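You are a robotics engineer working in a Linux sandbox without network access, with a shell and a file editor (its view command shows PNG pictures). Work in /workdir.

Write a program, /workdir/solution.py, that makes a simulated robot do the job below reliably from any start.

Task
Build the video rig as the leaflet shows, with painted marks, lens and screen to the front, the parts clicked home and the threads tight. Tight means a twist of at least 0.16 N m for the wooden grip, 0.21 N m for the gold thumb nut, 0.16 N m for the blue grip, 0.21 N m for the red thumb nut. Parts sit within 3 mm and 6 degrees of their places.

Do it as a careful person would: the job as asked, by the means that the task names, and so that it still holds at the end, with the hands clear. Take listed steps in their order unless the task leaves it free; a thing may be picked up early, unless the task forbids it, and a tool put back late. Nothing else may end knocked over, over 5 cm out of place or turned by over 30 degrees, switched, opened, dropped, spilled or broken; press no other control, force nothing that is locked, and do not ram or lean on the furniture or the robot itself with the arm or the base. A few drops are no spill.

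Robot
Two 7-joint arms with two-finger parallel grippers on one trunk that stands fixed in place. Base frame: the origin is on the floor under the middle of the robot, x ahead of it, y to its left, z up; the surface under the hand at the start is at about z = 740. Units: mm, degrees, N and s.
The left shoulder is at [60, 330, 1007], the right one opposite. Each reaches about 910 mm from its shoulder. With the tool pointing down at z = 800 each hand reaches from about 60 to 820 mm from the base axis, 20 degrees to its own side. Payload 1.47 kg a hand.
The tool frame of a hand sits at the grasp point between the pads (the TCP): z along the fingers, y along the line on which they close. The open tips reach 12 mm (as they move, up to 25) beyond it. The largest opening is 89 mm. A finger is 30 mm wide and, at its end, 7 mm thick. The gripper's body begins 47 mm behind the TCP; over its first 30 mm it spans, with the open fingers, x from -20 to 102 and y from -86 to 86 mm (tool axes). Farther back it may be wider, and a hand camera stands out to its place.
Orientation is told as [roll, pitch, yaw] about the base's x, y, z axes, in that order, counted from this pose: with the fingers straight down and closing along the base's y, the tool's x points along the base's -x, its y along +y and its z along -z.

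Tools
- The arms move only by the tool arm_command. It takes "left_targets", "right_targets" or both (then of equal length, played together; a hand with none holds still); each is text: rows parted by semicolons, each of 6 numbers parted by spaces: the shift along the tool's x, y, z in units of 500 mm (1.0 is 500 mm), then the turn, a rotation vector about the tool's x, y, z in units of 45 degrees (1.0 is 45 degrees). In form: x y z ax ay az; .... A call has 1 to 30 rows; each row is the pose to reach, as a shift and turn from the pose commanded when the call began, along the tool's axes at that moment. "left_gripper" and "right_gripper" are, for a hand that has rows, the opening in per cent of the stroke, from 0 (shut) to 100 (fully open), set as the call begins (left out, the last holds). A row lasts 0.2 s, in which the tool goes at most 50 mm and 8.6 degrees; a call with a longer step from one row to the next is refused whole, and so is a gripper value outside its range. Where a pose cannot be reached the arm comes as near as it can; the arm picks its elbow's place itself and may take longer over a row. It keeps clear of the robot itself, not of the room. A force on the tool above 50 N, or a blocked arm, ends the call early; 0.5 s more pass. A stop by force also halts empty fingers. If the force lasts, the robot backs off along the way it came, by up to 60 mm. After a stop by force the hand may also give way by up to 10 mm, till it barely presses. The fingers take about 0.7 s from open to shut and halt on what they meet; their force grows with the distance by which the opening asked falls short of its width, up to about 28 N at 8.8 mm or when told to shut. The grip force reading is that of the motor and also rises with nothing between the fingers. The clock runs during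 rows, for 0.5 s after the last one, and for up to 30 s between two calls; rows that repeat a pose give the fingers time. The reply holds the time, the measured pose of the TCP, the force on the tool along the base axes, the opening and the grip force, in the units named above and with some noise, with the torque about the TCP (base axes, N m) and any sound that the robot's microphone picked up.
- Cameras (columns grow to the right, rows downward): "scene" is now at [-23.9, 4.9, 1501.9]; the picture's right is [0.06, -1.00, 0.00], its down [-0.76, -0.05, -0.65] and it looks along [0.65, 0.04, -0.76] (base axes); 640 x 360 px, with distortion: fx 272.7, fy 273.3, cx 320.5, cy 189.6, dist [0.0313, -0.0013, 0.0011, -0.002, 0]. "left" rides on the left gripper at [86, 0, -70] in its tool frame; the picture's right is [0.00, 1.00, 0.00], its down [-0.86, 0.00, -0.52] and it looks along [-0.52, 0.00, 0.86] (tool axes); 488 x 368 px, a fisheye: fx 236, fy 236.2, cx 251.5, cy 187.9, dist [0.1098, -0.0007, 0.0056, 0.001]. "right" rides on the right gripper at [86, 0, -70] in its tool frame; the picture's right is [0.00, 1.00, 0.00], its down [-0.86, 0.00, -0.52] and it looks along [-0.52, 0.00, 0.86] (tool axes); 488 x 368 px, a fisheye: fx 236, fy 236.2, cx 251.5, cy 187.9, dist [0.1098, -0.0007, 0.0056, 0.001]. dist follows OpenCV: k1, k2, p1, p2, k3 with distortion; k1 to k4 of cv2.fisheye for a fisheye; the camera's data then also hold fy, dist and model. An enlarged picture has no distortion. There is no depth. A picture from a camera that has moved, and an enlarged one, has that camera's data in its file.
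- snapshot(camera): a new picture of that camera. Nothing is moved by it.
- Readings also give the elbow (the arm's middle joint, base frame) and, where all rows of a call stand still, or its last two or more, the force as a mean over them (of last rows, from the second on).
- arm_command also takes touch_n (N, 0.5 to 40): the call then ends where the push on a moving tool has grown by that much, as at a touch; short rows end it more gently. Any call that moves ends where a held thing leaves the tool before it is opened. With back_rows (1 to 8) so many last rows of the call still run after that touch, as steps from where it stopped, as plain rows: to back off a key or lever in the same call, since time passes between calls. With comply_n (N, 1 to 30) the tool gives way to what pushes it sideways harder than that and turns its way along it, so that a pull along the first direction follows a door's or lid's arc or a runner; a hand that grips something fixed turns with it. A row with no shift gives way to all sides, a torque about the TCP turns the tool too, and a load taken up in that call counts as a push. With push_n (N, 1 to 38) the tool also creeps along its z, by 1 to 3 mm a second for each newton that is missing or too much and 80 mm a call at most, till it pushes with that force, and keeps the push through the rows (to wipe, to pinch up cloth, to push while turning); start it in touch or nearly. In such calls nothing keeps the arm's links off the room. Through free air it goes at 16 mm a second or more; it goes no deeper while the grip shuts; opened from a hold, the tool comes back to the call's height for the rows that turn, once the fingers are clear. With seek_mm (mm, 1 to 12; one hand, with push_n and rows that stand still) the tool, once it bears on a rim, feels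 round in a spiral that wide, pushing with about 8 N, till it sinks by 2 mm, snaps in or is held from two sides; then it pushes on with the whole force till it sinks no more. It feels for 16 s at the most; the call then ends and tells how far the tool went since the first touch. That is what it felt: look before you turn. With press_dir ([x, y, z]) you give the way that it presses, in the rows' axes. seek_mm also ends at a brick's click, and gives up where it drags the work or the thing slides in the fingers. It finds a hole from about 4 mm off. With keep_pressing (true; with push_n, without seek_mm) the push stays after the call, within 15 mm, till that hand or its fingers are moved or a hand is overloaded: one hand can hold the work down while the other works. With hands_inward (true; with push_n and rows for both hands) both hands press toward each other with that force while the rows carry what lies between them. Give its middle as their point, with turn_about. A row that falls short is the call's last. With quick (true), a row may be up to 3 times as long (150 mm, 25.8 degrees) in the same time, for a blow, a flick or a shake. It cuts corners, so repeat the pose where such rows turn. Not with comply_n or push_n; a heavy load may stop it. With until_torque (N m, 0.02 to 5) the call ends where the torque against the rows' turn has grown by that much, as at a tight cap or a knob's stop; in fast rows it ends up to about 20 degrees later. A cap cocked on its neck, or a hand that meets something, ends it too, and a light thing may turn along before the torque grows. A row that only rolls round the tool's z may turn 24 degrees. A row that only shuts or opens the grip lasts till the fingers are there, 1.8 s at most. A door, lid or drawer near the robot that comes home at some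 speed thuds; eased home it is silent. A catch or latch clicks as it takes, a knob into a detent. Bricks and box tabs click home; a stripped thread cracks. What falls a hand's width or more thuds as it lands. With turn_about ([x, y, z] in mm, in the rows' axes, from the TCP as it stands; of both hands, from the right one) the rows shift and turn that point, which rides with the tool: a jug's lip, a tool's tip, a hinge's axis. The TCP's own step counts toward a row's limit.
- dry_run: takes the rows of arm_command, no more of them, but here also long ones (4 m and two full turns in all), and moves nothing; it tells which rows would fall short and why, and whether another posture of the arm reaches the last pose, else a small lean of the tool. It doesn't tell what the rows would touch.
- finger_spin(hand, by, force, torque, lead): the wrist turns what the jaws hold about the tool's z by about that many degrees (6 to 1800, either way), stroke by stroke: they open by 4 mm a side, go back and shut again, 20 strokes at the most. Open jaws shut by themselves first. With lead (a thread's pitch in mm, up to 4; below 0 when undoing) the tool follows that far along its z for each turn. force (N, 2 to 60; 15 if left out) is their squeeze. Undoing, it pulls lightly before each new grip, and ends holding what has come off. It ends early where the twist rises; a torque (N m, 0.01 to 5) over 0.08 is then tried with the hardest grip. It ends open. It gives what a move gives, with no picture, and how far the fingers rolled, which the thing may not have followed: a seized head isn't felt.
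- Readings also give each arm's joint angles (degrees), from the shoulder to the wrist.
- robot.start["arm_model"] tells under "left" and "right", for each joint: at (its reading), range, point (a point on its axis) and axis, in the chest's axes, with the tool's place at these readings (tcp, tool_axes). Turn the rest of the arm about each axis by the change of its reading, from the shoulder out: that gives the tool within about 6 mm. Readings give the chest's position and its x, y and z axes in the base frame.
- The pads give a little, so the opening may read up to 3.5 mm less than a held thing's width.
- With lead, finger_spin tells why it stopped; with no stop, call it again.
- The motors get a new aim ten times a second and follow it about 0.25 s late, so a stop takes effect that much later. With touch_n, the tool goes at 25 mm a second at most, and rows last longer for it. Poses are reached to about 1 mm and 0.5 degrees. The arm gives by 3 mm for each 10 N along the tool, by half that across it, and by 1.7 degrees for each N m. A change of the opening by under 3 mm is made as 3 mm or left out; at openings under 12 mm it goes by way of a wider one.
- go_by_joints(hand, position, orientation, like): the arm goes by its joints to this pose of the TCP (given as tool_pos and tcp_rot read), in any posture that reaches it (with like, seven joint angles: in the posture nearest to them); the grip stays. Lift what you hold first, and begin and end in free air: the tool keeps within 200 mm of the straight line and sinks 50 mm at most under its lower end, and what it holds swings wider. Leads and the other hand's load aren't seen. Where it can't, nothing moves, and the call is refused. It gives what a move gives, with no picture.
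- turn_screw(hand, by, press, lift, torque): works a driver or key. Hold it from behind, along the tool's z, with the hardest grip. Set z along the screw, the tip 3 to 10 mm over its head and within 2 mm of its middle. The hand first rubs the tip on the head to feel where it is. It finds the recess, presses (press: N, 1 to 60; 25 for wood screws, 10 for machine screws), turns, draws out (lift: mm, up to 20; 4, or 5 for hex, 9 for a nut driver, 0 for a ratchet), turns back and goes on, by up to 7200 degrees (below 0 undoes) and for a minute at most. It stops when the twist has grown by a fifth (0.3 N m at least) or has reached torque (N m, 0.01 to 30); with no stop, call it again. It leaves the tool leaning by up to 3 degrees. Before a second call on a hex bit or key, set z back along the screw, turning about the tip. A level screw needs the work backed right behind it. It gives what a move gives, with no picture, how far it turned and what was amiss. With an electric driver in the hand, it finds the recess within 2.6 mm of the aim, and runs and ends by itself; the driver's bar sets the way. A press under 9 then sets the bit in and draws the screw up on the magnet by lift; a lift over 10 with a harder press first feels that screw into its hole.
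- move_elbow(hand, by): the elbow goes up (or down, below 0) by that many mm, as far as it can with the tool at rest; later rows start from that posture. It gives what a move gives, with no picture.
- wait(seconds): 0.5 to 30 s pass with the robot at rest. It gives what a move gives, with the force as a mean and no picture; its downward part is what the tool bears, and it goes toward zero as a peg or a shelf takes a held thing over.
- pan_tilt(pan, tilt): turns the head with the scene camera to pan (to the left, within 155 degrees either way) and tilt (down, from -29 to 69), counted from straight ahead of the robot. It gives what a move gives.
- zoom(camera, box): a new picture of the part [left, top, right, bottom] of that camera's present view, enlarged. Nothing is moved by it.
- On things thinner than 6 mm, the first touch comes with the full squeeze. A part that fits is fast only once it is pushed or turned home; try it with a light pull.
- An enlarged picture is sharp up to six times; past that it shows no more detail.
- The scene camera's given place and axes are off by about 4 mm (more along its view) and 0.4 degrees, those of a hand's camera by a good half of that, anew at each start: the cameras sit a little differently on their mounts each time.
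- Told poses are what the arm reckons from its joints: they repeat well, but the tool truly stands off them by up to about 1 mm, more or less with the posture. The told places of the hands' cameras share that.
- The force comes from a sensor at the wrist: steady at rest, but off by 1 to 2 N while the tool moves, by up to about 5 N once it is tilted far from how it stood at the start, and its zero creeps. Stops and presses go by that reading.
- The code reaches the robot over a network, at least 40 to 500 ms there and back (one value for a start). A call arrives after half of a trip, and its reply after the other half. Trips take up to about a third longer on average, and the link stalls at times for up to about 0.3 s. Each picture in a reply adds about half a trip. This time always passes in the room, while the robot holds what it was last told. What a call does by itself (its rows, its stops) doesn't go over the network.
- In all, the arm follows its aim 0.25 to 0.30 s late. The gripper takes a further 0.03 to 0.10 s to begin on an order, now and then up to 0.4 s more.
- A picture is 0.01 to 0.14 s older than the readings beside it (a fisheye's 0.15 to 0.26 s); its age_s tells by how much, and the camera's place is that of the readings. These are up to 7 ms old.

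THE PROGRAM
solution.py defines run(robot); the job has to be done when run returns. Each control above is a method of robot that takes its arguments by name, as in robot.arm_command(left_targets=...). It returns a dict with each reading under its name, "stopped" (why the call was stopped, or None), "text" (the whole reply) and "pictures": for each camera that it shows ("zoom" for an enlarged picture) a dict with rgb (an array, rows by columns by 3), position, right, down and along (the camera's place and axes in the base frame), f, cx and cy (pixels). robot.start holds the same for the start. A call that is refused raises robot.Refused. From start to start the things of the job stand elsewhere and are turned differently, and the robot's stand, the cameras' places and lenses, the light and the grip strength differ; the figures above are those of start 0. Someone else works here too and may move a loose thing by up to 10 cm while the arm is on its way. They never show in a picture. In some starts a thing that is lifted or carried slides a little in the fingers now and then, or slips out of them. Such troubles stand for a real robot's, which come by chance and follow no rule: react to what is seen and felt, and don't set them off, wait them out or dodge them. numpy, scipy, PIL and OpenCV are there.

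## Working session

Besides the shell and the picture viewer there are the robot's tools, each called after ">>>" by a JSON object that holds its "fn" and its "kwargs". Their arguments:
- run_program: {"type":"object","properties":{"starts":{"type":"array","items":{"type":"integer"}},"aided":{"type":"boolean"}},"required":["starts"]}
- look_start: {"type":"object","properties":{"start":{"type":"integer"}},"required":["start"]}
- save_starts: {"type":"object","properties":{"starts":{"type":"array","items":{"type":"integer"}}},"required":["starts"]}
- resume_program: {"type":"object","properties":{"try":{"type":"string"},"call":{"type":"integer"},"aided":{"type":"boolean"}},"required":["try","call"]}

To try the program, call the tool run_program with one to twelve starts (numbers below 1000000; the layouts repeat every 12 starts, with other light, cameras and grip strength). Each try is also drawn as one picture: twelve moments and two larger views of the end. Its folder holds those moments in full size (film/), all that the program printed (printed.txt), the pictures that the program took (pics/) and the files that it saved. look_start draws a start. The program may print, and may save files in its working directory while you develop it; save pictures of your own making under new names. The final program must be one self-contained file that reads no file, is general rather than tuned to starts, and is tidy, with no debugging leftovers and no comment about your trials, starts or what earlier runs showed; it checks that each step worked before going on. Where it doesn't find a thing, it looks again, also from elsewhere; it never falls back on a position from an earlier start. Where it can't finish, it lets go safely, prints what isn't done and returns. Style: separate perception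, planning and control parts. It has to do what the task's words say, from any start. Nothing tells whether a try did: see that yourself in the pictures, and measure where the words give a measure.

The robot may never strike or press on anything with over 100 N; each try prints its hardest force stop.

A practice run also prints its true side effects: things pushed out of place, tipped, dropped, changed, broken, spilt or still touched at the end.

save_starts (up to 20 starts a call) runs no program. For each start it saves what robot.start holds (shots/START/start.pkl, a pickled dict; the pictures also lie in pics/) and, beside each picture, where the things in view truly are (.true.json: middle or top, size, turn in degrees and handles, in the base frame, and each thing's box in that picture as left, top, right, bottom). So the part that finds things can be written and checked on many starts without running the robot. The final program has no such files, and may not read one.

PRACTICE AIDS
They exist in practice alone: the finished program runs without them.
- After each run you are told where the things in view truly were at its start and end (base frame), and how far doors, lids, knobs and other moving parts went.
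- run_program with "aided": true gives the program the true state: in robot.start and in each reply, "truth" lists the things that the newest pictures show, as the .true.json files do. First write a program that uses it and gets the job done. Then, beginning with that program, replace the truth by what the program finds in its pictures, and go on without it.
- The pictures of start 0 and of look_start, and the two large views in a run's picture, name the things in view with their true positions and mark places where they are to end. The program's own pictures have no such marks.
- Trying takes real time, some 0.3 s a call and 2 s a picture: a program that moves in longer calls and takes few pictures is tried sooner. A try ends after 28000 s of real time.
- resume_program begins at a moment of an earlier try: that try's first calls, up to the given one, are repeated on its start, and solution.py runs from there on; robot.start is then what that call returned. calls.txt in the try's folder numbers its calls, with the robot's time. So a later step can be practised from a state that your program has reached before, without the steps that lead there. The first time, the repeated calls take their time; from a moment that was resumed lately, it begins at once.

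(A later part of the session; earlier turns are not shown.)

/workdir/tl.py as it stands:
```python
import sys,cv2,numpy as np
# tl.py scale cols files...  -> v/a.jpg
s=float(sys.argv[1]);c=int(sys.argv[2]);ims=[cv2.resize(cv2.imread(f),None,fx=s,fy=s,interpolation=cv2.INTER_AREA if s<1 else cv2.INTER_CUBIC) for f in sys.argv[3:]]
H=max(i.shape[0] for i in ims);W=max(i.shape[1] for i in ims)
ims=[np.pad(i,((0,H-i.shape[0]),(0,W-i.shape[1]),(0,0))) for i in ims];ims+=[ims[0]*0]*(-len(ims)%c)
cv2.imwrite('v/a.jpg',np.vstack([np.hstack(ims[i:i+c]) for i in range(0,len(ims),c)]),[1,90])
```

```bash
cd /workdir && sed -n 95,261p src/b_parts.py
```

```text
def bar_model():
    pieces = box(span(28), span(360), (0, 9.6), "steel")
    for y in (-SHOE_Y, 0, SHOE_Y):
        pieces += shoe(0, y, (9.6, 22.5), 22, "black")
    for side in (1, -1):
        marks = (side * 21, side * 75.5)
        pieces += disc(2, (0, side * STUD_Y), 9.7, 5, None, 16) + box((-14, -6.3), marks, [9.7], "red")
        pieces += box([-14.1], marks, (1, 9.6), "red")
    return pieces


def nut_model(colour):
    return (barrel(2, (0, 0), [(4, 14.7), (14.7, 14.7)], colour) + barrel(2, (0, 0), [(0, 10), (4, 10)], colour)
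            + disc(2, (0, 0), 14.8, 4.3, None, 16) + disc(2, (0, 0), -0.1, 4.3, None, 16))


def mount_model():
    return (socket(span(58), span(30.5), (21.8, 28.4), span(51), span(23), 0.0, "red") + foot(18.3)
            + box(span(58), span(30.5), (18.3, 21.8), "red") + box([-29.3], span(16), (20.5, 26), "white"))


def light_model():
    pieces = (socket(span(33.5), span(75.4), (30, 67.6), span(15.7, 4), span(41), 0.0, "grey") + foot(18.4, -2.7)
              + box(span(33.5), span(75.4), (18.4, 30), "grey") + box((-25.3, -16.75), span(75.4), (18.4, 21.2), "grey")
              + box([-17], span(61), (22, 63), "leds"))
    for side in (1, -1):
        pieces += box((-22.2, -16.75), (side * 33.6, side * 37.7), (21.2, 67.6), "grey")
        pieces += box((-25.3, -22.2), (side * 30, side * 37.7), (21.2, 67.6), "grey")
    return pieces


def monitor_model():
    return box(span(15.8), span(86.3), (18.6, 74.8), "grey") + box([-8.1], span(78), (24, 70.3), "screen") + foot(18.6)


def mic_model():
    axis = (0, 16.9)
    return (box(span(49), span(20.5), (0, 25.4), "metal") + barrel(0, axis, [(24.5, 10.4), (50.7, 10.4)], "metal")
            + barrel(0, axis, [(-33.5, 7), (-24.5, 7)], "black") + box(span(10.2, 9.3), span(6.4), [25.7], "black")
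            + barrel(0, axis, [(-63.1, 7), (-61, 11.4), (-56, 14.9), (-37, 14.9), (-33.5, 11.3)], "grey"))


@dataclass(eq=False)
class Part:
    """A kind of thing, and how it goes into the rig."""
    name: str
    model: list
    parent: str = None
    seat: tuple = (0, 0, 0)     # its place in the parent's frame
    entry: float = 0.0          # how far it goes into or over its parent
    joint: str = "click"        # "click", "thread" or "slide"
    turns: int = 1              # in how many turns about z it looks the same
    press: tuple = ()           # the point on its top where it is pressed home
    mark: tuple = None          # the box of the mark on its front, its colour (None: any contrast) and its share of the box
    tight: float = 0.0          # the twist that its thread needs
    travel: float = 0.0         # how far its thread draws it down
    tender: tuple = ()          # faces (axis, place) that are not to be gripped
    give: float = 0.4           # the pads bear on what lies this near to a face
    fixed: bool = False         # it is always found upright

    @cached_property
    def shape(self):
        return Shape(self.model)

    @cached_property
    def bulk(self):
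        """Its centre of mass and a guess of its weight."""
        axes = [np.linspace(a, b, 25)[1::2] for a, b in zip(self.shape.low, self.shape.high)]
        grid = np.array(list(itertools.product(*axes)))
        inside = self.shape.distance(grid) < 0
        return grid[inside].mean(0), inside.mean() * np.prod(self.shape.high - self.shape.low) * 1e-5

    @cached_property
    def spins(self):
        """The turns that leave it as it is."""
        return pose(R=rot(np.outer(np.arange(self.turns) * 360 / self.turns, Z)))

    def _similar(self, turns, same, slack, share):
        """Those of the turns about its middle that change its form by little; none of them repeats another."""
        found = []
        for T in turned(np.eye(4), turns, self.shape.middle):
            known = np.array([np.eye(4)] + found)[:, None, None] @ np.array(same)[:, None] @ self.spins
            if gap(known, T)[1].min() > 20 and np.mean(self.shape.distance(apply(T, self.shape.skin)) > slack) < share:
                found.append(T)
        return found

    @cached_property
    def twins(self):
        """The half turns after which only its mark tells the difference; no turn comes first."""
        return [np.eye(4)] + (self._similar(180 * np.array([Z, X, Y]), [np.eye(4)], 1, 0.06) if self.mark else [])

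    @cached_property
    def lookalikes(self):
        """The turns after which it could be taken for itself at a glance."""
        return self._similar(Rotation.create_group("O").as_rotvec(degrees=True), self.twins, 4, 0.2)

    @cached_property
    def mark_place(self):
        return np.array([np.mean(limits) for limits in self.mark[0]])

    @cached_property
    def mark_normal(self):
        return -X if len(self.mark[0][0]) == 1 else Z

    @cached_property
    def faces(self):
        """The ways in which it can lie: its downward direction, and the lean in degrees that topples it."""
        if self.fixed:
            return [(-Z, 90.0)]
        vertices, centre = self.shape.vertices, self.bulk[0]
        found = []
        for *down, offset in np.unique(ConvexHull(vertices).equations.round(4) + 0.0, axis=0):
            R = frame_along(down)
            base = (vertices[vertices @ down + offset > -0.3] - centre) @ R
            room = -ConvexHull(base[:, :2], qhull_options="QJ").equations[:, 2].max()
            found.append((np.array(down), np.degrees(np.arctan2(room, base[:, 2].max()))))
        faces = []
        for down, lean in sorted(found, key=lambda face: -face[1]):
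            if lean > 2 and all(angle(self.spins[:, :3, :3] @ down, other).min() > 14 for other, _ in faces):
                faces.append((down, lean))
        return faces


def label(size):
    return ([-size[0] / 2], span(size[1] * 0.6), (size[2] - 16, size[2] - 6)), None, 0.15


ORANGE, TEAL, CARD = (14.6, 29.7, 43.7), (14.4, 39.5, 47.5), (2.1, 23.8, 31.7)
ROUND = 24
PLATE = Part("base plate", plate_model(), fixed=True)
KIT = [
    Part("filter holder", holder_model(), "base plate", (FRONT_X, 0, 12), 7.5,
         press=(0, 0, 8), mark=(([-25.75], span(50), (9, 14.5)), "yellow", 0.9)),
    Part("release plate", release_model(), "base plate", (STUD_X, 0, 12), 5.5,
         press=(0, 0, 19), mark=(([-21.2], span(13), (7, 10)), "white", 0.9)),
    Part("camera", camera_model(), "release plate", (0, 0, 14), 5, press=(1, 0, 86)),
    Part("orange battery", card_model(ORANGE, "orange"), "camera", (4, 37, 35.7), 29.3,
         turns=2, press=(0, 0, 44), mark=label(ORANGE)),
    Part("bubble level", level_model(), "camera", (1, 0, 80), 6, turns=4, press=(0, 0, 22)),
    Part("memory card", card_model(CARD, "blue"), "camera", (4, -38, 44.7), 20.3,
         turns=2, press=(0, 0, 32), mark=label(CARD)),
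    Part("purple filter", filter_model("purple"), "filter holder", (17, 0, 8), 70, "slide", turns=2, press=(0, 0, 92)),
    Part("yellow filter", filter_model("yellow"), "filter holder", (-0.8, 0, 8), 70, "slide", turns=2, press=(0, 0, 92)),
    Part("lens hood", hood_model(), "filter holder", (-18.2, 0, 8), 70, "slide",
         press=(0, 0, 86), tender=[(0, -38.0)], give=1.3),
    Part("wooden grip", grip_model("brown"), "base plate", (STUD_X, STUD_Y, 12.5), 12.5, "thread", ROUND, tight=0.16, travel=6),
    Part("blue grip", grip_model("blue"), "base plate", (STUD_X, -STUD_Y, 12.5), 12.5, "thread", ROUND, tight=0.16, travel=6),
    Part("top bar", bar_model(), "base plate", (STUD_X, 0, 137.7), 20.5, "slide",
         press=(0, 0, 23), mark=(((-13, -7.5), (25, 72), [9.7]), "red", 0.9)),
    Part("gold thumb nut", nut_model("gold"), "top bar", (0, STUD_Y, 10), 11.3, "thread", ROUND, tight=0.21, travel=8),
    Part("red thumb nut", nut_model("red"), "top bar", (0, -STUD_Y, 10), 11.3, "thread", ROUND, tight=0.21, travel=8),
    Part("mic mount", mount_model(), "top bar", (0, SHOE_Y, 10), 13,
         press=(0, 0, 22), mark=(([-29.3], span(12), (21.5, 25)), "white", 0.9)),
    Part("LED light", light_model(), "top bar", (2.7, 0, 9.5), 13.5, press=(0, 0, 68)),
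    Part("monitor", monitor_model(), "top bar", (0, -SHOE_Y, 10), 13,
         press=(0, 0, 75), mark=(([-8.1], span(60), (20.3, 29)), None, 0.25)),
    Part("diffuser", tabbed_model((3.9, 65.4, 45), (23.5, 61.5), "white"), "LED light", (-19.5, 0, 21.2), 46, "slide",
         turns=2, press=(0, 0, 62)),
    Part("teal battery", card_model(TEAL, "teal"), "LED light", (4, 0, 33.6), 34,
         turns=2, press=(0, 0, 48), mark=label(TEAL)),
    Part("microphone", mic_model(), "mic mount", (0, 0, 21.8), 6.6, press=(0, 0, 26),
         tender=[(0, -63.1), (1, 14.9), (2, 31.8)]),
]
PARTS = {part.name: part for part in [PLATE] + KIT}
BAR = PARTS["top bar"]
LEAFLET = Part("leaflet", [(np.array([(x, y, z) for y in span(425) for x, z in ((0, 0), (160, 0), (160, 260))], float), "white")],
               fixed=True)
```

```bash
cd /workdir && grep -E "found top|top ba" runs/028_start25/log.txt | head -20 | cut -c1-160; sed -n '/===== top bar/,+30p' runs/028_start25/log.txt | cut -c1-170; ls runs/028_start25/ov | sed -n '/^06/p' | tr '\n' ' '
```

```text
59   found top ba (501.9 25.0 757.5) up(0.00 -0.00 1.00) yaw 171 err(0.9 -0.0 -1.5)
75 PLAN top bar left y 22.0 lean 30/60 aside to (451.2 -135.0 754.6) cost 14.1 centre (-7.3 0.0 20.2)
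81  recheck top ba (501.9 25.4 759.4) up(-0.01 0.00 1.00) yaw 171 err(1.0 0.3 0.4) moved(2.0) v5/3
635 ===== top bar
635 PLAN top bar left y 22.0 lean 60/30 final cost 6.3 centre (-7.3 0.0 20.2)
670  recheck top ba (440.5 -136.4 751.9) up(-1.00 -0.01 -0.01) yaw -180 err(0.5 -0.4 -2.1) moved(0.7) v7/4
670 PLAN top bar left y 22.0 lean 60/30 final cost 6.3 centre (-7.3 0.0 20.2)
831  recheck top ba (441.1 -136.2 752.5) up(-1.00 -0.00 -0.08) yaw 180 err(1.3 -0.2 -1.0) moved(0.5) v7/4
831 PLAN top bar right z 22.5 lean 4/0 to (385.3 -365.6 754.6) cost 10.5 centre (-4.6 0.0 11.2)
835  recheck top ba (440.8 -136.5 753.0) up(-1.00 -0.01 -0.08) yaw 180 err(1.0 -0.5 -0.5) moved(0.6) v7/7
847 PLAN top bar right y 22.0 lean 60/30 final cost 7.3 centre (-7.3 0.0 20.2)
881  recheck top ba (395.8 -361.1 752.7) up(-1.00 0.01 -0.01) yaw 30 err(-2.2 -4.3 -1.2) moved(0.7) v7/4
881 PLAN top bar right y 22.0 lean 61/30 final cost 7.2 centre (-7.3 0.0 20.2)
970  recheck top ba (395.8 -361.0 751.3) up(-1.00 -0.00 -0.03) yaw 30 err(-2.2 -4.2 -2.5) moved(0.3) v3/4
1084  recheck top ba (395.7 -359.9 751.8) up(-1.00 0.00 -0.02) yaw 30 err(-2.3 -3.1 -2.1) moved(1.0) v7/4
1143  recheck top ba (395.8 -360.2 751.6) up(-1.00 0.00 -0.01) yaw 30 err(-2.2 -3.4 -2.3) moved(1.1) v7/4
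1384  recheck top ba (395.9 -361.2 752.3) up(-1.00 0.00 -0.02) yaw 30 err(-2.1 -4.4 -1.6) moved(0.5) v7/4
1585  recheck top ba (395.6 -361.1 752.1) up(-1.00 0.00 -0.03) yaw 30 err(-2.4 -4.3 -1.7) moved(4.7) v7/4
1585 PLAN top bar right z 22.5 lean 2/0 to (385.3 -365.6 754.6) cost 12.2 centre (-4.6 0.0 11.2)
1589  recheck top ba (394.8 -360.2 753.5) up(-1.00 -0.00 -0.04) yaw 30 err(-3.2 -3.4 -0.2) moved(1.8) v7/7
635 ===== top bar
635 PLAN top bar left y 22.0 lean 60/30 final cost 6.3 centre (-7.3 0.0 20.2)
637    r r20  (300.2 -620.3 1060.2) (-0.2 0.0 130.1) F (-0.3 1.1 -1.1)  w 37.6
639    l r30 gripper=37.1 (359.1 -135.5 801.5) (0.3 60.2 -179.7) F (0.9 0.1 -0.6)  w 32.8
641  recheck NONE 
641  recheck NONE 
643    l r30  (300.8 619.9 1060.8) (-0.1 0.2 -130.3) F (0.5 0.2 -1.0)  w 32.8
645    r r21 gripper=100.0 (427.7 -52.7 1075.9) (0.0 -6.2 -80.0) F (-0.6 1.4 -1.2)  w 88.8
648    r r26 gripper=100.0 (409.2 43.2 1032.3) (10.8 40.0 116.6) F (-1.4 1.9 -1.2)  w 88.8
650    r r3  (408.3 50.4 1028.5) (0.0 43.9 100.1) F (-1.8 2.2 -1.2)  w 88.8
653    r r18 gripper=100.0 (421.7 -326.8 1026.8) (-33.6 -3.1 154.8) F (1.4 1.2 -1.9)  w 88.8
656    r r9  (299.4 -619.9 1058.6) (-0.4 0.1 129.9) F (-0.5 1.2 -1.4)  w 88.8
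659    r r21 gripper=100.0 (353.1 -222.3 1055.9) (3.1 -3.1 -66.8) F (0.1 0.8 -1.6)  w 88.8
661    r r7  (367.9 -109.1 1055.1) (-0.1 -5.6 -20.1) F (-0.5 1.3 -1.3)  w 88.8
664    r r26 gripper=100.0 (332.6 -10.1 1013.8) (25.8 30.0 178.7) F (-1.5 1.3 -1.8)  w 88.8
666    r r4  (327.6 1.2 1009.4) (15.6 40.1 157.9) F (-1.6 1.9 -1.4)  w 88.8
669    r r17  (300.7 -619.6 1062.4) (0.2 0.2 130.2) F (-0.7 1.0 -1.5)  w 88.8
670  recheck top ba (440.5 -136.4 751.9) up(-1.00 -0.01 -0.01) yaw -180 err(0.5 -0.4 -2.1) moved(0.7) v7/4
670  facing (0.7 -0.7) 2
670 PLAN top bar left y 22.0 lean 60/30 final cost 6.3 centre (-7.3 0.0 20.2)
672    l r26 gripper=37.1 (362.1 -137.3 799.6) (-0.4 60.4 -180.0) F (0.9 0.4 -0.8)  w 32.8
674  recheck NONE 
674  recheck NONE 
676    l r28  (298.9 620.3 1060.9) (0.0 0.1 -129.8) F (0.4 -0.2 -0.7)  w 32.8
678    r r13 gripper=100.0 (484.0 -209.9 1077.9) (0.1 -6.0 119.6) F (-0.1 1.0 -1.6)  w 88.8
681    r r25 gripper=100.0 (529.8 -290.0 1033.3) (-15.2 37.5 -84.3) F (1.9 0.5 -2.1)  w 88.8
683    r r4  (535.7 -300.2 1027.9) (-0.1 44.2 -60.0) F (2.3 0.8 -2.1)  w 88.8
686    r r26  (309.4 -607.9 1058.4) (-0.6 -1.4 136.6) F (-0.6 0.9 -1.3)  w 88.8
688    r r2  (300.1 -619.8 1059.6) (-0.1 -0.2 130.2) F (-0.6 1.0 -1.3)  w 88.8
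690    r r24 gripper=100.0 (367.8 -134.2 1033.5) (-10.6 -22.9 -65.0) F (-1.2 1.2 -1.6)  w 88.8
692    r r10  (392.8 48.4 1023.9) (-33.8 -3.1 -5.2) F (-1.9 1.7 -1.4)  w 88.8
0600_hand.jpg 0610_look.jpg 0618_hand.jpg 0618_pair.jpg 0621_hand.jpg 0621_pair.jpg 0635_pair.jpg 0641_look.jpg 0670_look.jpg 0674_look.jpg 
```

```bash
cd /workdir && cat src/d_perception.py
```

```text
# ======================================================================================================
# Perception: pictures, and fitting models to their edges
# ======================================================================================================

def corners(boxes):
    """The eight corners of each box."""
    pick = np.array(list(itertools.product((0, 1), repeat=3)))
    return boxes[:, pick, np.arange(3)]


class Picture:
    """An enlarged picture, with the convex bodies of the robot that may stand in its way."""

    def __init__(self, shot, camera, mount, robot_bodies):
        axes = Rotation.from_matrix(np.c_[shot["right"], shot["down"], shot["along"]]).as_matrix()
        self.camera, self.rgb, self.f, self.centre = camera, shot["rgb"], shot["f"], np.array([shot["cx"], shot["cy"]])
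        self.size = np.array(self.rgb.shape[1::-1])
        self.told = pose(shot["position"], axes)
        self.pose = self.told @ mount
        self.free = ~self.outline(robot_bodies, 1.5)

    @property
    def eye(self):
        return self.pose[:3, 3]

    def project(self, points):
        """The pixel of each point, and the size of a pixel there."""
        q = (points - self.eye) @ self.pose[:3, :3]
        depth = np.maximum(q[..., 2], 5.0)
        return q[..., :2] / depth[..., None] * self.f + self.centre, depth / self.f

    def inside(self, pixels, border=0):
        return ((pixels >= border) & (pixels <= self.size - 1 - border)).all(-1)

    def shows(self, points, border=3):
        pixels = self.project(points)[0]
        at = np.clip(np.round(pixels), 0, self.size - 1).astype(int)
        return self.inside(pixels, border) & self.free[at[..., 1], at[..., 0]]

    def outline(self, bodies, margin=0.0):
        """The mask of convex bodies given by their corners."""
        mask = np.zeros(self.rgb.shape[:2], np.uint8)
        for points in bodies:
            pixels, grain = self.project(points)
            if grain.max() * self.f > 10:
                hull = cv2.convexHull(np.round(np.clip(pixels, -2e4, 2e4)).astype(np.int32))
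                cv2.fillConvexPoly(mask, hull, 1)
                cv2.polylines(mask, [hull], True, 1, int(min(2 * margin / grain.mean(), 20)) + 1)
        return mask > 0

    @cached_property
    def smooth(self):
        return cv2.GaussianBlur(np.sqrt(self.rgb.astype(np.float32)), (0, 0), 0.8)

    def nearest_edges(self, pixels, normals, reach):
        """The offset along each normal to the likeliest edge within reach, and that edge's strength (0 to 1)."""
        steps = np.arange(-reach - 2, reach + 3, dtype=float)
        tangents = normals[:, ::-1] * [-1, 1]
        profile = 0
        for aside in (-1.5, 0, 1.5):
            grid = (pixels[:, None] + steps[:, None] * normals[:, None] + aside * tangents[:, None]).astype(np.float32)
            profile = profile + cv2.remap(self.smooth, grid, None, cv2.INTER_LINEAR, borderMode=cv2.BORDER_REPLICATE) / 3
        slope = np.linalg.norm(profile[:, 2:] - profile[:, :-2], axis=2)
        steps, middle = steps[2:-2], slope[:, 1:-1]
        peaks = (middle >= slope[:, 2:]) & (middle > slope[:, :-2])
        merit = peaks * np.minimum(middle, 1.5) * np.exp(-0.5 * (steps / (0.6 * reach)) ** 2)
        i, j = np.arange(len(pixels)), merit.argmax(1)
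        a, b, c = slope[i, j], slope[i, j + 1], slope[i, j + 2]
        offsets = steps[j] + np.clip(0.5 * (a - c) / np.minimum(a - 2 * b + c, -1e-6), -1, 1)
        return offsets, np.clip((b - 0.2) / 0.5, 0, 1) * (merit.max(1) > 0)


@dataclass(eq=False)
class Thing:
    part: Part
    pose: np.ndarray
    pictures: tuple = ()        # those taken of it since it last moved

    @property
    def middle(self):
        return apply(self.pose, self.part.shape.middle)

    @property
    def skin(self):
        return apply(self.pose, self.part.shape.skin)

    @property
    def bodies(self):
        shape = self.part.shape
        return [apply(self.pose, v) for v, _ in shape.pieces[:shape.solids]]

    def hides(self, points, eye):
        back = inv(self.pose)
        return self.part.shape.hides(apply(back, points), apply(back, eye))


def unhidden(points, eye, things):
    seen = np.ones(len(points), bool)
    if len(points):
        middle = points.mean(0)
        ray, spread = unit(eye - middle), np.linalg.norm(points - middle, axis=1).max()
        for thing in things:
            offset, room = thing.middle - middle, spread + thing.part.shape.radius
            if offset @ ray > -room and np.linalg.norm(np.cross(offset, ray)) < room:
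                seen[seen] = ~thing.hides(points[seen], eye)
    return seen


class Guess:
    """Things that move as one, with how far off they may be: three shifts and three turns in the given frame."""

    def __init__(self, things, spread, frame=None):
        self.things = [Thing(thing.part, thing.pose) for thing in things]
        self.spread = np.array(spread, float)
        self.frame = pose(things[0].middle) if frame is None else frame
        self.moved = np.zeros(6)
        self.doubt = self.spread        # what is left of the spread after a fit
        self.support = 0.0              # the share of its lines that the pictures show
        self.seen = 0.0                 # the length of its lines that were in view

    @property
    def pose(self):
        return self.things[0].pose

    def motion(self, steps):
        return self.frame @ pose(steps[..., :3], rot(steps[..., 3:])) @ inv(self.frame)

    def move(self, step):
        self.moved = self.moved + step
        for thing in self.things:
            thing.pose = self.motion(step) @ thing.pose


def levers(frame, points, normals):
    """How far shifts and turns of a frame move points along normals."""
    return np.c_[normals @ frame[:3, :3], np.radians(np.cross(points - frame[:3, 3], normals)) @ frame[:3, :3]]


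def model_lines(thing, picture, others):
    """The points, directions and lengths of the lines that a thing should show in a picture."""
    shape = thing.part.shape
    pixel, grain = picture.project(thing.middle)
    if not picture.inside(pixel, -1.3 * shape.radius / grain):
        return np.zeros((0, 3)), np.zeros((0, 3)), np.zeros(0)
    index, lengths = shape.visible_edges(apply(inv(thing.pose), picture.eye), 900 if shape.radius > 100 else 400)
    points, along = apply(thing.pose, shape.edge_points[index]), shape.edge_along[index] @ thing.pose[:3, :3].T
    keep = picture.shows(points)
    keep[keep] = unhidden(points[keep], picture.eye, others)
    lengths = lengths * np.linalg.norm(np.cross(unit(points - picture.eye), along), axis=1)
    return points[keep], along[keep], lengths[keep]


def fit_edges(guesses, pictures, others=(), reaches=(3, 2, 1.3, 0.8), sway=1.0):
    """Moves the guesses till their lines lie on the pictures' edges; each picture may be a little off, too."""
    sways = [0.6 if p.camera == "scene" else 0.15 + np.linalg.norm(p.eye - guesses[0].frame[:3, 3]) / 600 for p in pictures]
    spread = np.concatenate([g.spread for g in guesses] + [sway * np.repeat(sways, 2)])
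    total = np.concatenate([g.moved for g in guesses] + [np.zeros(2 * len(pictures))])
    things = [thing for guess in guesses for thing in guess.things]
    lines = {}
    for turn, reach in enumerate(reaches):
        found = []
        for (g, guess), (p, picture) in itertools.product(enumerate(guesses), enumerate(pictures)):
            for thing in guess.things:
                if turn % 2 == 0:
                    points, along, length = model_lines(thing, picture, [t for t in things if t is not thing] + list(others))
                    lines[thing, p] = apply(inv(thing.pose), points), along @ thing.pose[:3, :3], length
                points, along, length = lines[thing, p]
                if not len(points):
                    continue
                points, along = apply(thing.pose, points), along @ thing.pose[:3, :3].T
                normals = unit(np.cross(points - picture.eye, along))
                flat = normals @ picture.pose[:3, :2]
                pixels, grain = picture.project(points)
                own_sway = 6 * len(guesses) + 2 * p + np.arange(2)
                offsets, strength = picture.nearest_edges(pixels + total[own_sway] / grain[:, None], unit(flat),
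                                                          max(2, int(np.ceil(reach / grain.mean()))))
                row = np.zeros((len(points), len(spread)))
                row[:, 6 * g:6 * g + 6], row[:, own_sway] = levers(guess.frame, points, normals), flat
                found.append((row, offsets * grain * np.linalg.norm(flat, axis=1), grain, length, strength, np.full(len(row), g)))
        if not found:
            return
        rows, misses, grains, lengths, strengths, owners = map(np.concatenate, zip(*found))
        weights, step = strengths * lengths / 10 / (0.22 + 0.25 * grains) ** 2, np.zeros(len(spread))
        for _ in range(6):
            robust = weights / (1 + ((misses - rows @ step) / np.maximum(0.35 * reach, 0.4 * grains)) ** 2)
            normal = (rows.T * robust) @ rows + np.diag(spread ** -2.0)
            step = np.linalg.solve(normal, rows.T @ (robust * misses) - total / spread ** 2)
        total += step
        doubt = np.sqrt(np.diag(np.linalg.inv(normal)))
        close = np.abs(misses - rows @ step) < 0.4 + 0.5 * grains
        for g, guess in enumerate(guesses):
            guess.move(step[6 * g:6 * g + 6])
            guess.doubt, guess.seen = doubt[6 * g:6 * g + 6], lengths[owners == g].sum()
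            guess.support = (lengths * strengths * close)[owners == g].sum() / max(guess.seen, 1e-6)
```

```bash
cd /workdir && python3 tl.py 0.8 1 runs/028_start25/ov/0641_look.jpg runs/028_start25/ov/0670_look.jpg runs/028_start25/ov/0851_look.jpg
```

```text
(no output)
```

View /workdir/v/a.jpg

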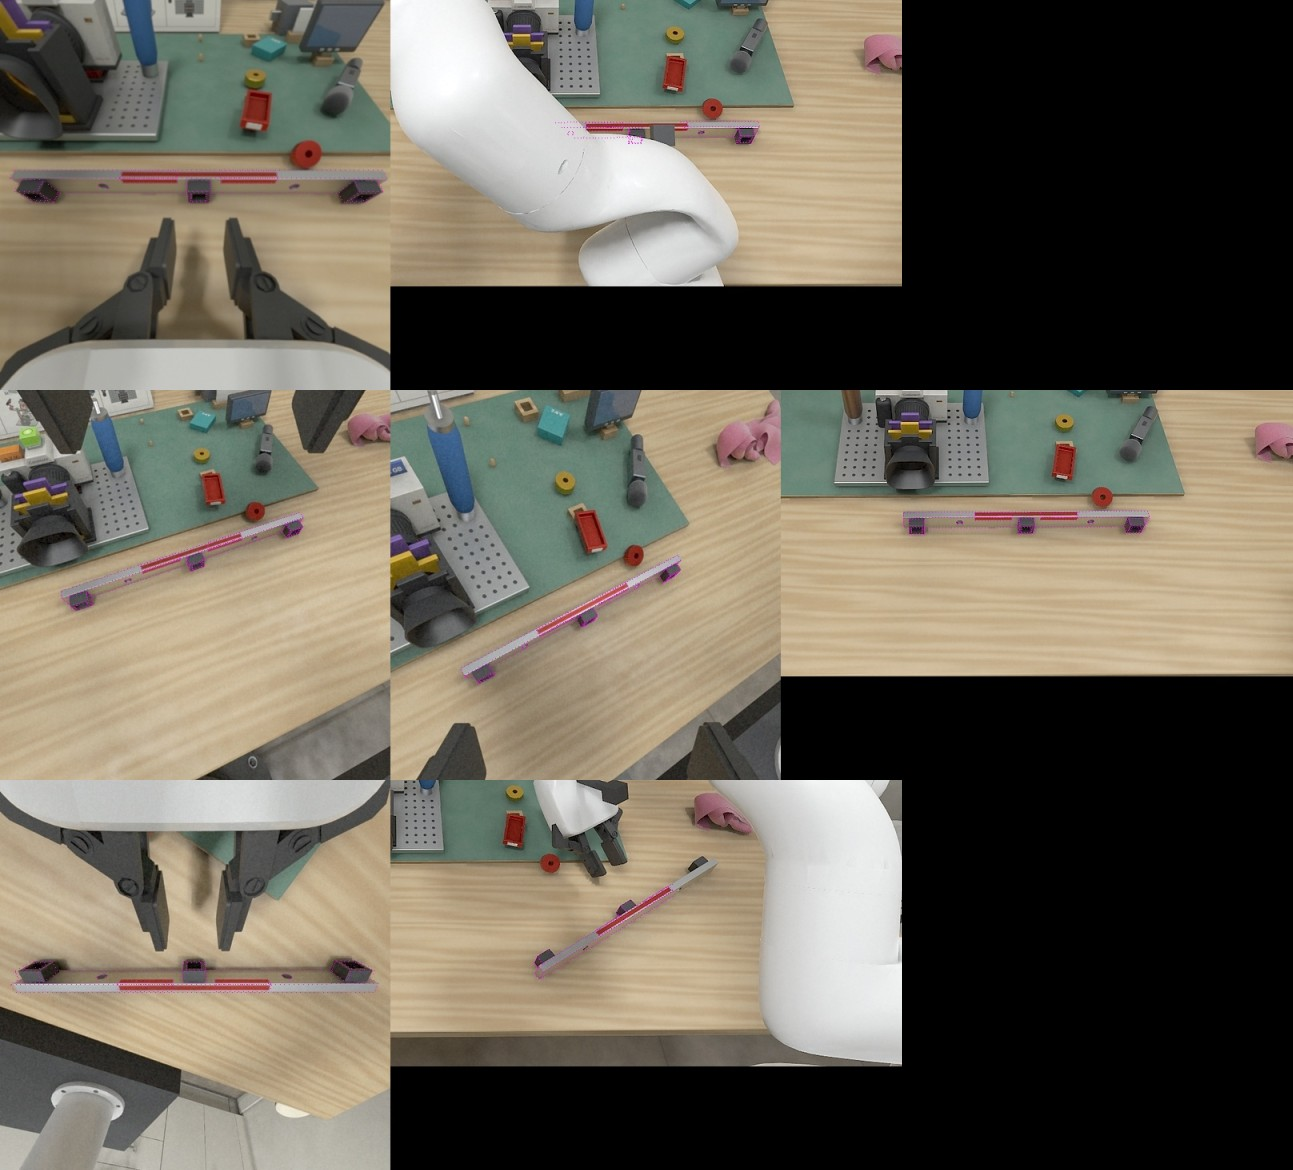

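```bash
cd /workdir && sed -n 1,300p src/e_finding.py
```

```text
# ======================================================================================================
# Perception: finding things
# ======================================================================================================

# Brightness, redness and blueness on a log scale; then how much brightness, saturation and hue vary.
COLOURS = {
    "mat": (-0.42, -0.33, -0.14, 0.3, 0.07, 0.05), "wood": (-0.02, 0.17, -0.32, 0.25, 0.07, 0.04),
    "red": (-1.05, 1.3, -0.24, 0.45, 0.33, 0.12), "orange": (-0.54, 0.54, -0.88, 0.35, 0.2, 0.08),
    "yellow": (-0.65, 0.27, -1.35, 0.4, 0.33, 0.09), "gold": (-0.45, 0.22, -1.08, 0.4, 0.25, 0.07),
    "purple": (-0.6, 0.31, 0.66, 0.35, 0.16, 0.07), "blue": (-0.65, -0.58, 0.52, 0.35, 0.15, 0.09),
    "teal": (-0.4, -0.85, 0.0, 0.35, 0.16, 0.06), "lime": (-0.38, -0.33, -0.97, 0.35, 0.25, 0.1),
    "brown": (-0.8, 0.31, -0.35, 0.33, 0.12, 0.05), "black": (-1.35, 0.0, -0.08, 0.35, 0.11, 0.11),
    "grey": (-0.68, -0.04, 0.02, 0.3, 0.05, 0.04), "metal": (-0.2, -0.03, 0.01, 0.45, 0.04, 0.04),
    "steel": (0.15, -0.04, 0.0, 0.33, 0.04, 0.04), "white": (0.08, -0.02, -0.06, 0.3, 0.04, 0.04),
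    "stand": (-0.3, 0.12, -0.33, 0.35, 0.07, 0.07), "screen": (-0.72, -0.22, 0.11, 0.3, 0.13, 0.05),
    "leds": (-0.07, 0.04, -0.29, 0.35, 0.2, 0.06),
}
TONE_AXES = np.array([[1 / 3, 1, 0], [1 / 3, -1, -1], [1 / 3, 0, 1]], np.float32)
DIRECTIONS = sphere(90)


class Evidence:
    """A picture's colours and edges, less what the known things in it account for.
    With lenience, colours may be off by that share of their saturation, as in light that the table reflects."""

    def __init__(self, picture, ground=None, known=(), lenience=0.0):
        self.picture, self.lenience = picture, lenience
        self.tones = self._balanced(cv2.GaussianBlur(picture.rgb.astype(np.float32), (0, 0), 0.7), picture.free)
        self.maps = {None: np.zeros(picture.free.shape, np.int8)}
        mat, wood = self.distance("mat"), self.distance("wood")
        self.wooden, self.stands = wood < 12, np.zeros_like(picture.free)
        if ground is not None:
            on_mat = picture.outline([ground.mat(-2)])
            mat[~picture.outline([ground.mat(2)])], wood[on_mat] = 99, 99
            stands = on_mat & (self.distance("stand") < np.minimum(np.minimum(self.distance("brown"), mat), 8))
            self.stands = cv2.morphologyEx(stands.view(np.uint8), cv2.MORPH_OPEN, np.ones((3, 3))) > 0
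            picture.free = picture.free & (cv2.dilate(self.stands.view(np.uint8), np.ones((5, 5))) == 0)
        self.open = picture.free.copy()
        self.open[[0, -1]] = self.open[:, [0, -1]] = False
        self.novelty = np.minimum(np.minimum(mat, wood), 25).astype(np.float16)     # how unlike the ground
        for thing in known:
            self.claim(thing)

    @staticmethod
    def _balanced(rgb, free):
        """Takes exposure and colour cast out, going by the mat, the table and neutral things."""
        references = np.array([COLOURS[name][:3] for name in ("mat", "wood", "steel")])
        sample, gain = rgb[::7, ::7][free[::7, ::7]], np.full(3, 1 / 130)
        for spread in (0.2, 0.15, 0.1, 0.07):
            misses = (np.log(sample * gain + 0.07) @ TONE_AXES)[:, None] - references
            weights = np.exp(-0.5 * np.sum(misses[..., 1:] ** 2, -1) / spread ** 2)[..., None]
            weights = weights * [[1, 1, 1], [1, 1, 1], [0.02, 0.3, 0.3]]
            gain = gain / np.exp((weights * misses).sum((0, 1)) / (weights.sum((0, 1)) + 10) @ np.linalg.inv(TONE_AXES))
        return (np.log(rgb * gain.astype(np.float32) + 0.07) @ TONE_AXES).astype(np.float16)

    def distance(self, colour, where=..., tint=0.0):
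        """The squared distance of pixels from a colour, in units of its spread; tint allows for coloured light."""
        mean, spread = np.reshape(COLOURS[colour], (2, 3))
        a, b = unit(mean[1:])
        axes = np.array([[1, 0, 0], [0, a, -b], [0, b, a]]) / np.maximum(spread, tint)
        scaled = (self.tones[where] - np.float32(mean)) @ axes.astype(np.float32)
        return np.einsum("...i,...i", scaled, scaled)

    def likeness(self, colour):
        """From -100 to 100 for each pixel: is it of this colour, and not just the ground?"""
        if colour not in self.maps:
            novelty = self.novelty.astype(np.float32)
            least = np.clip(5 * novelty - 150, -100, -35)       # something else may just stand in front
            distance = self.distance(colour, tint=self.lenience * np.hypot(*COLOURS[colour][1:3]))
            self.maps[colour] = np.clip(20 * (np.minimum(novelty, 13) - distance), least, 100).astype(np.int8)
        return self.maps[colour]

    @cached_property
    def edges(self):
        """The nearby edges of each pixel, as a complex number with twice their angle."""
        smooth = self.picture.smooth
        gx, gy = (cv2.Sobel(smooth, cv2.CV_32F, *order, scale=0.25) for order in ((1, 0), (0, 1)))
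        doubled = np.dstack([(gy * gy - gx * gx).sum(2), -2 * (gx * gy).sum(2)])
        power = np.linalg.norm(doubled, axis=2)
        grain = cv2.erode(self.wooden.view(np.uint8), np.ones((5, 5)))
        ridge = (power > 0.6 * cv2.dilate(power, np.ones((3, 3)))) & (grain == 0)
        doubled *= (ridge * np.clip((np.sqrt(power) - 0.25) / 0.7, 0, 1) / (power + 1e-6))[..., None]
        doubled = 2.2 * cv2.GaussianBlur(doubled, (0, 0), 1.8)
        return (doubled / np.maximum(np.linalg.norm(doubled, axis=2, keepdims=True), 1)).view(np.complex64)[..., 0]

    def claim(self, thing):
        """Closes the pixels that show this thing."""
        pixel, grain = self.picture.project(thing.middle)
        if self.picture.inside(pixel, -1.3 * thing.part.shape.radius / grain):
            where = self.picture.outline(thing.bodies, 1.0)
            colours = set(thing.part.shape.colours) - {None} | ({"metal", "black"} if thing.part is LEAFLET else set())
            where[where] = np.min([self.distance(colour, where) for colour in colours], 0) < 16
            self.open &= cv2.morphologyEx(where.view(np.uint8), cv2.MORPH_CLOSE, np.ones((5, 5))) == 0

    def count_as_ground(self, plate):
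        """Takes the base plate's steel for one more colour of the ground, on which things may lie."""
        where = self.picture.outline(plate.bodies, 1.0)
        self.novelty[where] = np.minimum(self.novelty[where], self.distance("steel", where))
        where = self.picture.outline(plate.bodies[1:], 1.0)
        self.open[where] &= self.distance("black", where) > 16

    def keep_to_table(self, ground):
        """Closes the pixels that look past the table's edges."""
        top = cv2.morphologyEx(self.wooden.view(np.uint8), cv2.MORPH_OPEN, np.ones((9, 9))) | self.picture.outline([ground.mat()])
        if top.any():
            top = cv2.fillConvexPoly(top, cv2.convexHull(cv2.findNonZero(top)), 1)
        self.open &= top > 0

    def from_above(self, image, xs, ys, z):
        """An image of the picture's size, read at the points of a grid; zero outside."""
        pixels = self.picture.project(np.dstack([*np.meshgrid(xs, ys, indexing="ij"), np.broadcast_to(z, (len(xs), len(ys)))]))[0]
        return cv2.remap(image.astype(np.float32), pixels.astype(np.float32), None, cv2.INTER_LINEAR)


@dataclass
class Ground:
    """The table and the mat on it."""
    level: float
    centre: np.ndarray
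    axes: np.ndarray
    half: np.ndarray

    def inside_mat(self, points):
        """How far inside the mat's edge the points are."""
        return (self.half - np.abs((points[..., :2] - self.centre) @ self.axes)).min(-1)

    def height(self, points, radius=0.0):
        """The least height within this radius of each point."""
        return self.level + MAT_THICKNESS * (self.inside_mat(points) > radius)

    def clearance(self, part, poses):
        """How far above the ground a part is in these poses."""
        points = apply(poses, feet(part))
        return (points[..., 2] - self.height(points)).min(-1)

    def settled(self, part, poses):
        return shifted(poses, np.multiply.outer(-self.clearance(part, poses), Z))

    def mat(self, margin=0.0):
        flat = self.centre + np.array(list(itertools.product((-1, 1), repeat=2))) * (self.half + margin) @ self.axes.T
        return np.c_[flat, np.full(4, self.level + MAT_THICKNESS)]


class Relief(Ground):
    """The ground with the tops of things on it, given as points."""
    PITCH = 4.0

    def __init__(self, ground, points):
        super().__init__(ground.level, ground.centre, ground.axes, ground.half)
        self.origin = points[:, :2].min(0) - 1.5 * self.PITCH
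        cells = ((points[:, :2] - self.origin) / self.PITCH).astype(int)
        self.tops = np.zeros(cells.max(0) + 2)
        np.maximum.at(self.tops, tuple(cells.T), points[:, 2])

    def height(self, points, radius=0.0):
        cells = np.clip((points[..., :2] - self.origin) / self.PITCH, 0, np.subtract(self.tops.shape, 1)).astype(int)
        return np.maximum(super().height(points, radius), self.tops[cells[..., 0], cells[..., 1]])


def find_ground(views, level):
    xs, ys = np.arange(250, 1050, 2.0), np.arange(-800, 800, 2.0)
    votes = sum(view.from_above(np.where(view.distance("mat") < 10, 1, -0.6) * view.open, xs, ys, level + MAT_THICKNESS)
                for view in views)
    green = cv2.morphologyEx((votes > 0.3).view(np.uint8), cv2.MORPH_OPEN, np.ones((4, 4)))
    count, labels, stats, _ = cv2.connectedComponentsWithStats(cv2.dilate(green, np.ones((15, 15))))
    if count < 2:
        raise Trouble("the mat is not in view")
    i, j = np.nonzero(green * (labels == 1 + stats[1:, cv2.CC_STAT_AREA].argmax()))
    points = np.c_[xs[i], ys[j]]
    axes = rot(cv2.minAreaRect(points.astype(np.float32))[2] * Z)[:2, :2]
    low, high = np.percentile(points @ axes, [0.15, 99.85], axis=0)
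    return Ground(level, axes @ (low + high) / 2, axes, (high - low) / 2 + 1)


@lru_cache(None)
def feet(part):
    shape = part.shape
    return np.vstack([shape.vertices[ConvexHull(shape.vertices).vertices][:64], thinned(shape.skin, 50)])


@lru_cache(None)
def looks(part):
    """For each direction of view: points on its faces and lines, their colours and directions, and their weights."""
    shape, table, count = part.shape, [], 72 if part.shape.radius < 100 else 160
    names = list(dict.fromkeys(shape.colours))
    for direction in DIRECTIONS:
        points, piece, area = shape.surface(frame_along(direction), shape.radius / 14, painted=True)
        index, lengths = shape.visible_edges(shape.middle + (400 + shape.radius) * direction, 250)
        faces, lines = (np.random.default_rng(0).choice(n, count, replace=n < count) for n in (len(points), len(index)))
        along = shape.edge_along[index]
        lengths = lengths * np.linalg.norm(np.cross(along, direction), axis=1)
        table.append((np.vstack([points[faces], shape.edge_points[index][lines]]),
                      [names.index(shape.colours[i]) for i in piece[faces]], along[lines],
                      area * len(points) / count, lengths[lines] * len(index) / count))
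    points, colours, along, areas, lengths = (np.array(column) for column in zip(*table))
    return points.astype(np.float32), names, colours, along.astype(np.float32), areas, lengths


def agreement(part, poses, views):
    """For each pose: the area (mm2) and the length of lines (mm) that agree with the views, and those in view."""
    points, names, colours, along, areas, lengths = looks(part)
    count, sums = colours.shape[1], np.zeros((4, len(poses)))
    for view in views:
        picture = view.picture
        pixel, grain = picture.project(apply(poses, part.shape.middle[None])[:, 0])
        near = np.nonzero(picture.inside(pixel, -(part.shape.radius / grain)[:, None]))[0]
        if not len(near):
            continue
        local = (inv(picture.pose) @ poses[near]).astype(np.float32)
        middle = apply(local, part.shape.middle[None])[:, 0]
        k = np.argmin(np.einsum("nij,ni->nj", local[:, :3, :3], middle) @ DIRECTIONS.T, axis=1)
        q = apply(local, points[k])
        scale = picture.f / np.maximum(q[..., 2], 5)
        u, v = (np.clip(q[..., i] * scale + picture.centre[i] + 0.5, 0, picture.size[i] - 1).astype(int) for i in (0, 1))
        at = v * picture.size[0] + u
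        shown = view.open.take(at)
        alike = np.zeros((len(near), count))
        for index, name in enumerate(names):
            own = colours[k] == index
            alike[own] = view.likeness(name).take(at[:, :count][own]) / 100
        flat = local[:, :2, :3] - (middle[:, :2] / middle[:, 2:])[..., None].astype(np.float32) * local[:, 2:3, :3]
        heading = np.ascontiguousarray(along[k] @ flat.swapaxes(1, 2)).view(np.complex64)[..., 0] + np.float32(1e-6)
        lined = (view.edges.take(at[:, count:]) * heading.conj() / heading).real
        faces = shown[:, :count] * areas[k, None] * np.not_equal(names, None)[colours[k]]
        lines = shown[:, count:] * lengths[k]
        sums[:, near] += [(faces * alike).sum(1), (lines * lined).sum(1), faces.sum(1), lines.sum(1)]
    return sums


def nearest_face(part, poses):
    """The part's own direction that would point down if it lay as it can, and how far the poses lean from that."""
    downs = np.vstack([part.spins[:, :3, :3] @ down for down, _ in part.faces])
    leans = angle(-poses[..., 2, None, :3], downs)
    return downs[leans.argmin(-1)], leans.min(-1)


def merits(part, poses, views, ground):
    """How well poses explain the views, less a toll for floating, sinking and leaning."""
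    area, length, _, lines = agreement(part, poses, views)
    merit = area / (0.2 * part.shape.radius + 2)
    merit += np.abs(merit) * (np.clip(length / (lines + 1), 0, 1) - 0.6) + length - 0.1 * lines
    lift = ground.clearance(part, poses)
    toll = np.minimum(0.02 * np.maximum(lift, -3 * lift - 3), 0.2 + 0.004 * np.abs(lift))
    toll += np.minimum(0.006 * nearest_face(part, poses)[1], 0.15) + 0.05 * (poses[:, 2, 2] < 0.9)
    return merit - np.abs(merit) * toll


def likely_places(part, views, ground, height, region, count):
    """The middles of the patches of the part's colours, supposing that they are this high above the ground."""
    xs, ys = (np.arange(low, high, 4.0) for low, high in region)
    colours, uses = np.unique(looks(part)[2], return_counts=True)
    names = [looks(part)[1][c] for c in colours[uses > 0.15 * uses.sum()]]
    z = np.maximum(ground.height(np.dstack(np.meshgrid(xs, ys, indexing="ij"))), ground.level + MAT_THICKNESS) + height
    votes, cover = 0, 0.5
    for view in views:
        alike = np.max([view.likeness(name) for name in names], 0).clip(0) * view.open
        votes, cover = votes + view.from_above(alike, xs, ys, z), cover + view.from_above(view.open, xs, ys, z)
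    blur = max(np.median(part.shape.high - part.shape.low), min(part.shape.radius, 60)) / 12
    votes = (votes / cover) ** 1.5
    votes = cv2.GaussianBlur(votes, (0, 0), blur) - 0.8 * cv2.GaussianBlur(votes, (0, 0), 2.5 * blur)
    i, j = np.nonzero((votes == cv2.dilate(votes, np.ones((7, 7)))) & (votes > max(8, 0.12 * votes.max())))
    return [(xs[i[k]], ys[j[k]], 0) for k in np.argsort(-votes[i, j])[:count]]


def tried_poses(part, views, ground, place, down, scatter):
    """(merit, pose) pairs from trying a way to lie at every turn, round a place."""
    shape, count = part.shape, 12 * int(16 + 0.4 * part.shape.radius)
    R = rot(np.outer(np.arange(count) * 360 / count, Z)) @ rot(aligning(down, -Z))
    anchors = shape.middle + np.random.default_rng(0).normal(0, 1.5 + scatter * (shape.high - shape.low), (count, 3))
    poses = ground.settled(part, pose(place - np.einsum("nij,nj->ni", R, anchors), R))
    merit = merits(part, poses, views, ground).reshape(12, -1)
    return list(zip(merit.max(1), poses.reshape(12, -1, 4, 4)[np.arange(12), merit.argmax(1)]))


def rough_poses(part, views, ground, region):
    """The same for every way to lie and every likely place in the region."""
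    shape, places, rated = part.shape, {}, []
    for down, _ in part.faces:
        height = 12 * round(((shape.vertices - shape.middle) @ down).max() / 12)
        if height not in places:
            places[height] = likely_places(part, views, ground, height, region, 6)
        for place in places[height]:
            rated += tried_poses(part, views, ground, place, down, 0.12)
    return rated


def grid_poses(part, views, ground, region, step, yaws):
    """(merit, pose) pairs from trying an upright thing all over a region."""
    grid = np.array(list(itertools.product(*(np.arange(low, high + 1, step) for low, high in region), [0], yaws)))
    poses = ground.settled(part, pose(grid[:, :3], rot(np.outer(grid[:, 3], Z))))
    merit = merits(part, poses, views, ground)
    return [(merit[i], poses[i]) for i in np.argsort(-merit)[:200]]


def polished(part, rated, views, ground, seeds=30, keep=4):
    """The few poses that explain the views best, bred from the rated ones."""
    random, shape, brood = np.random.default_rng(0), part.shape, 36
    reach = min(1, 60 / shape.radius)
```

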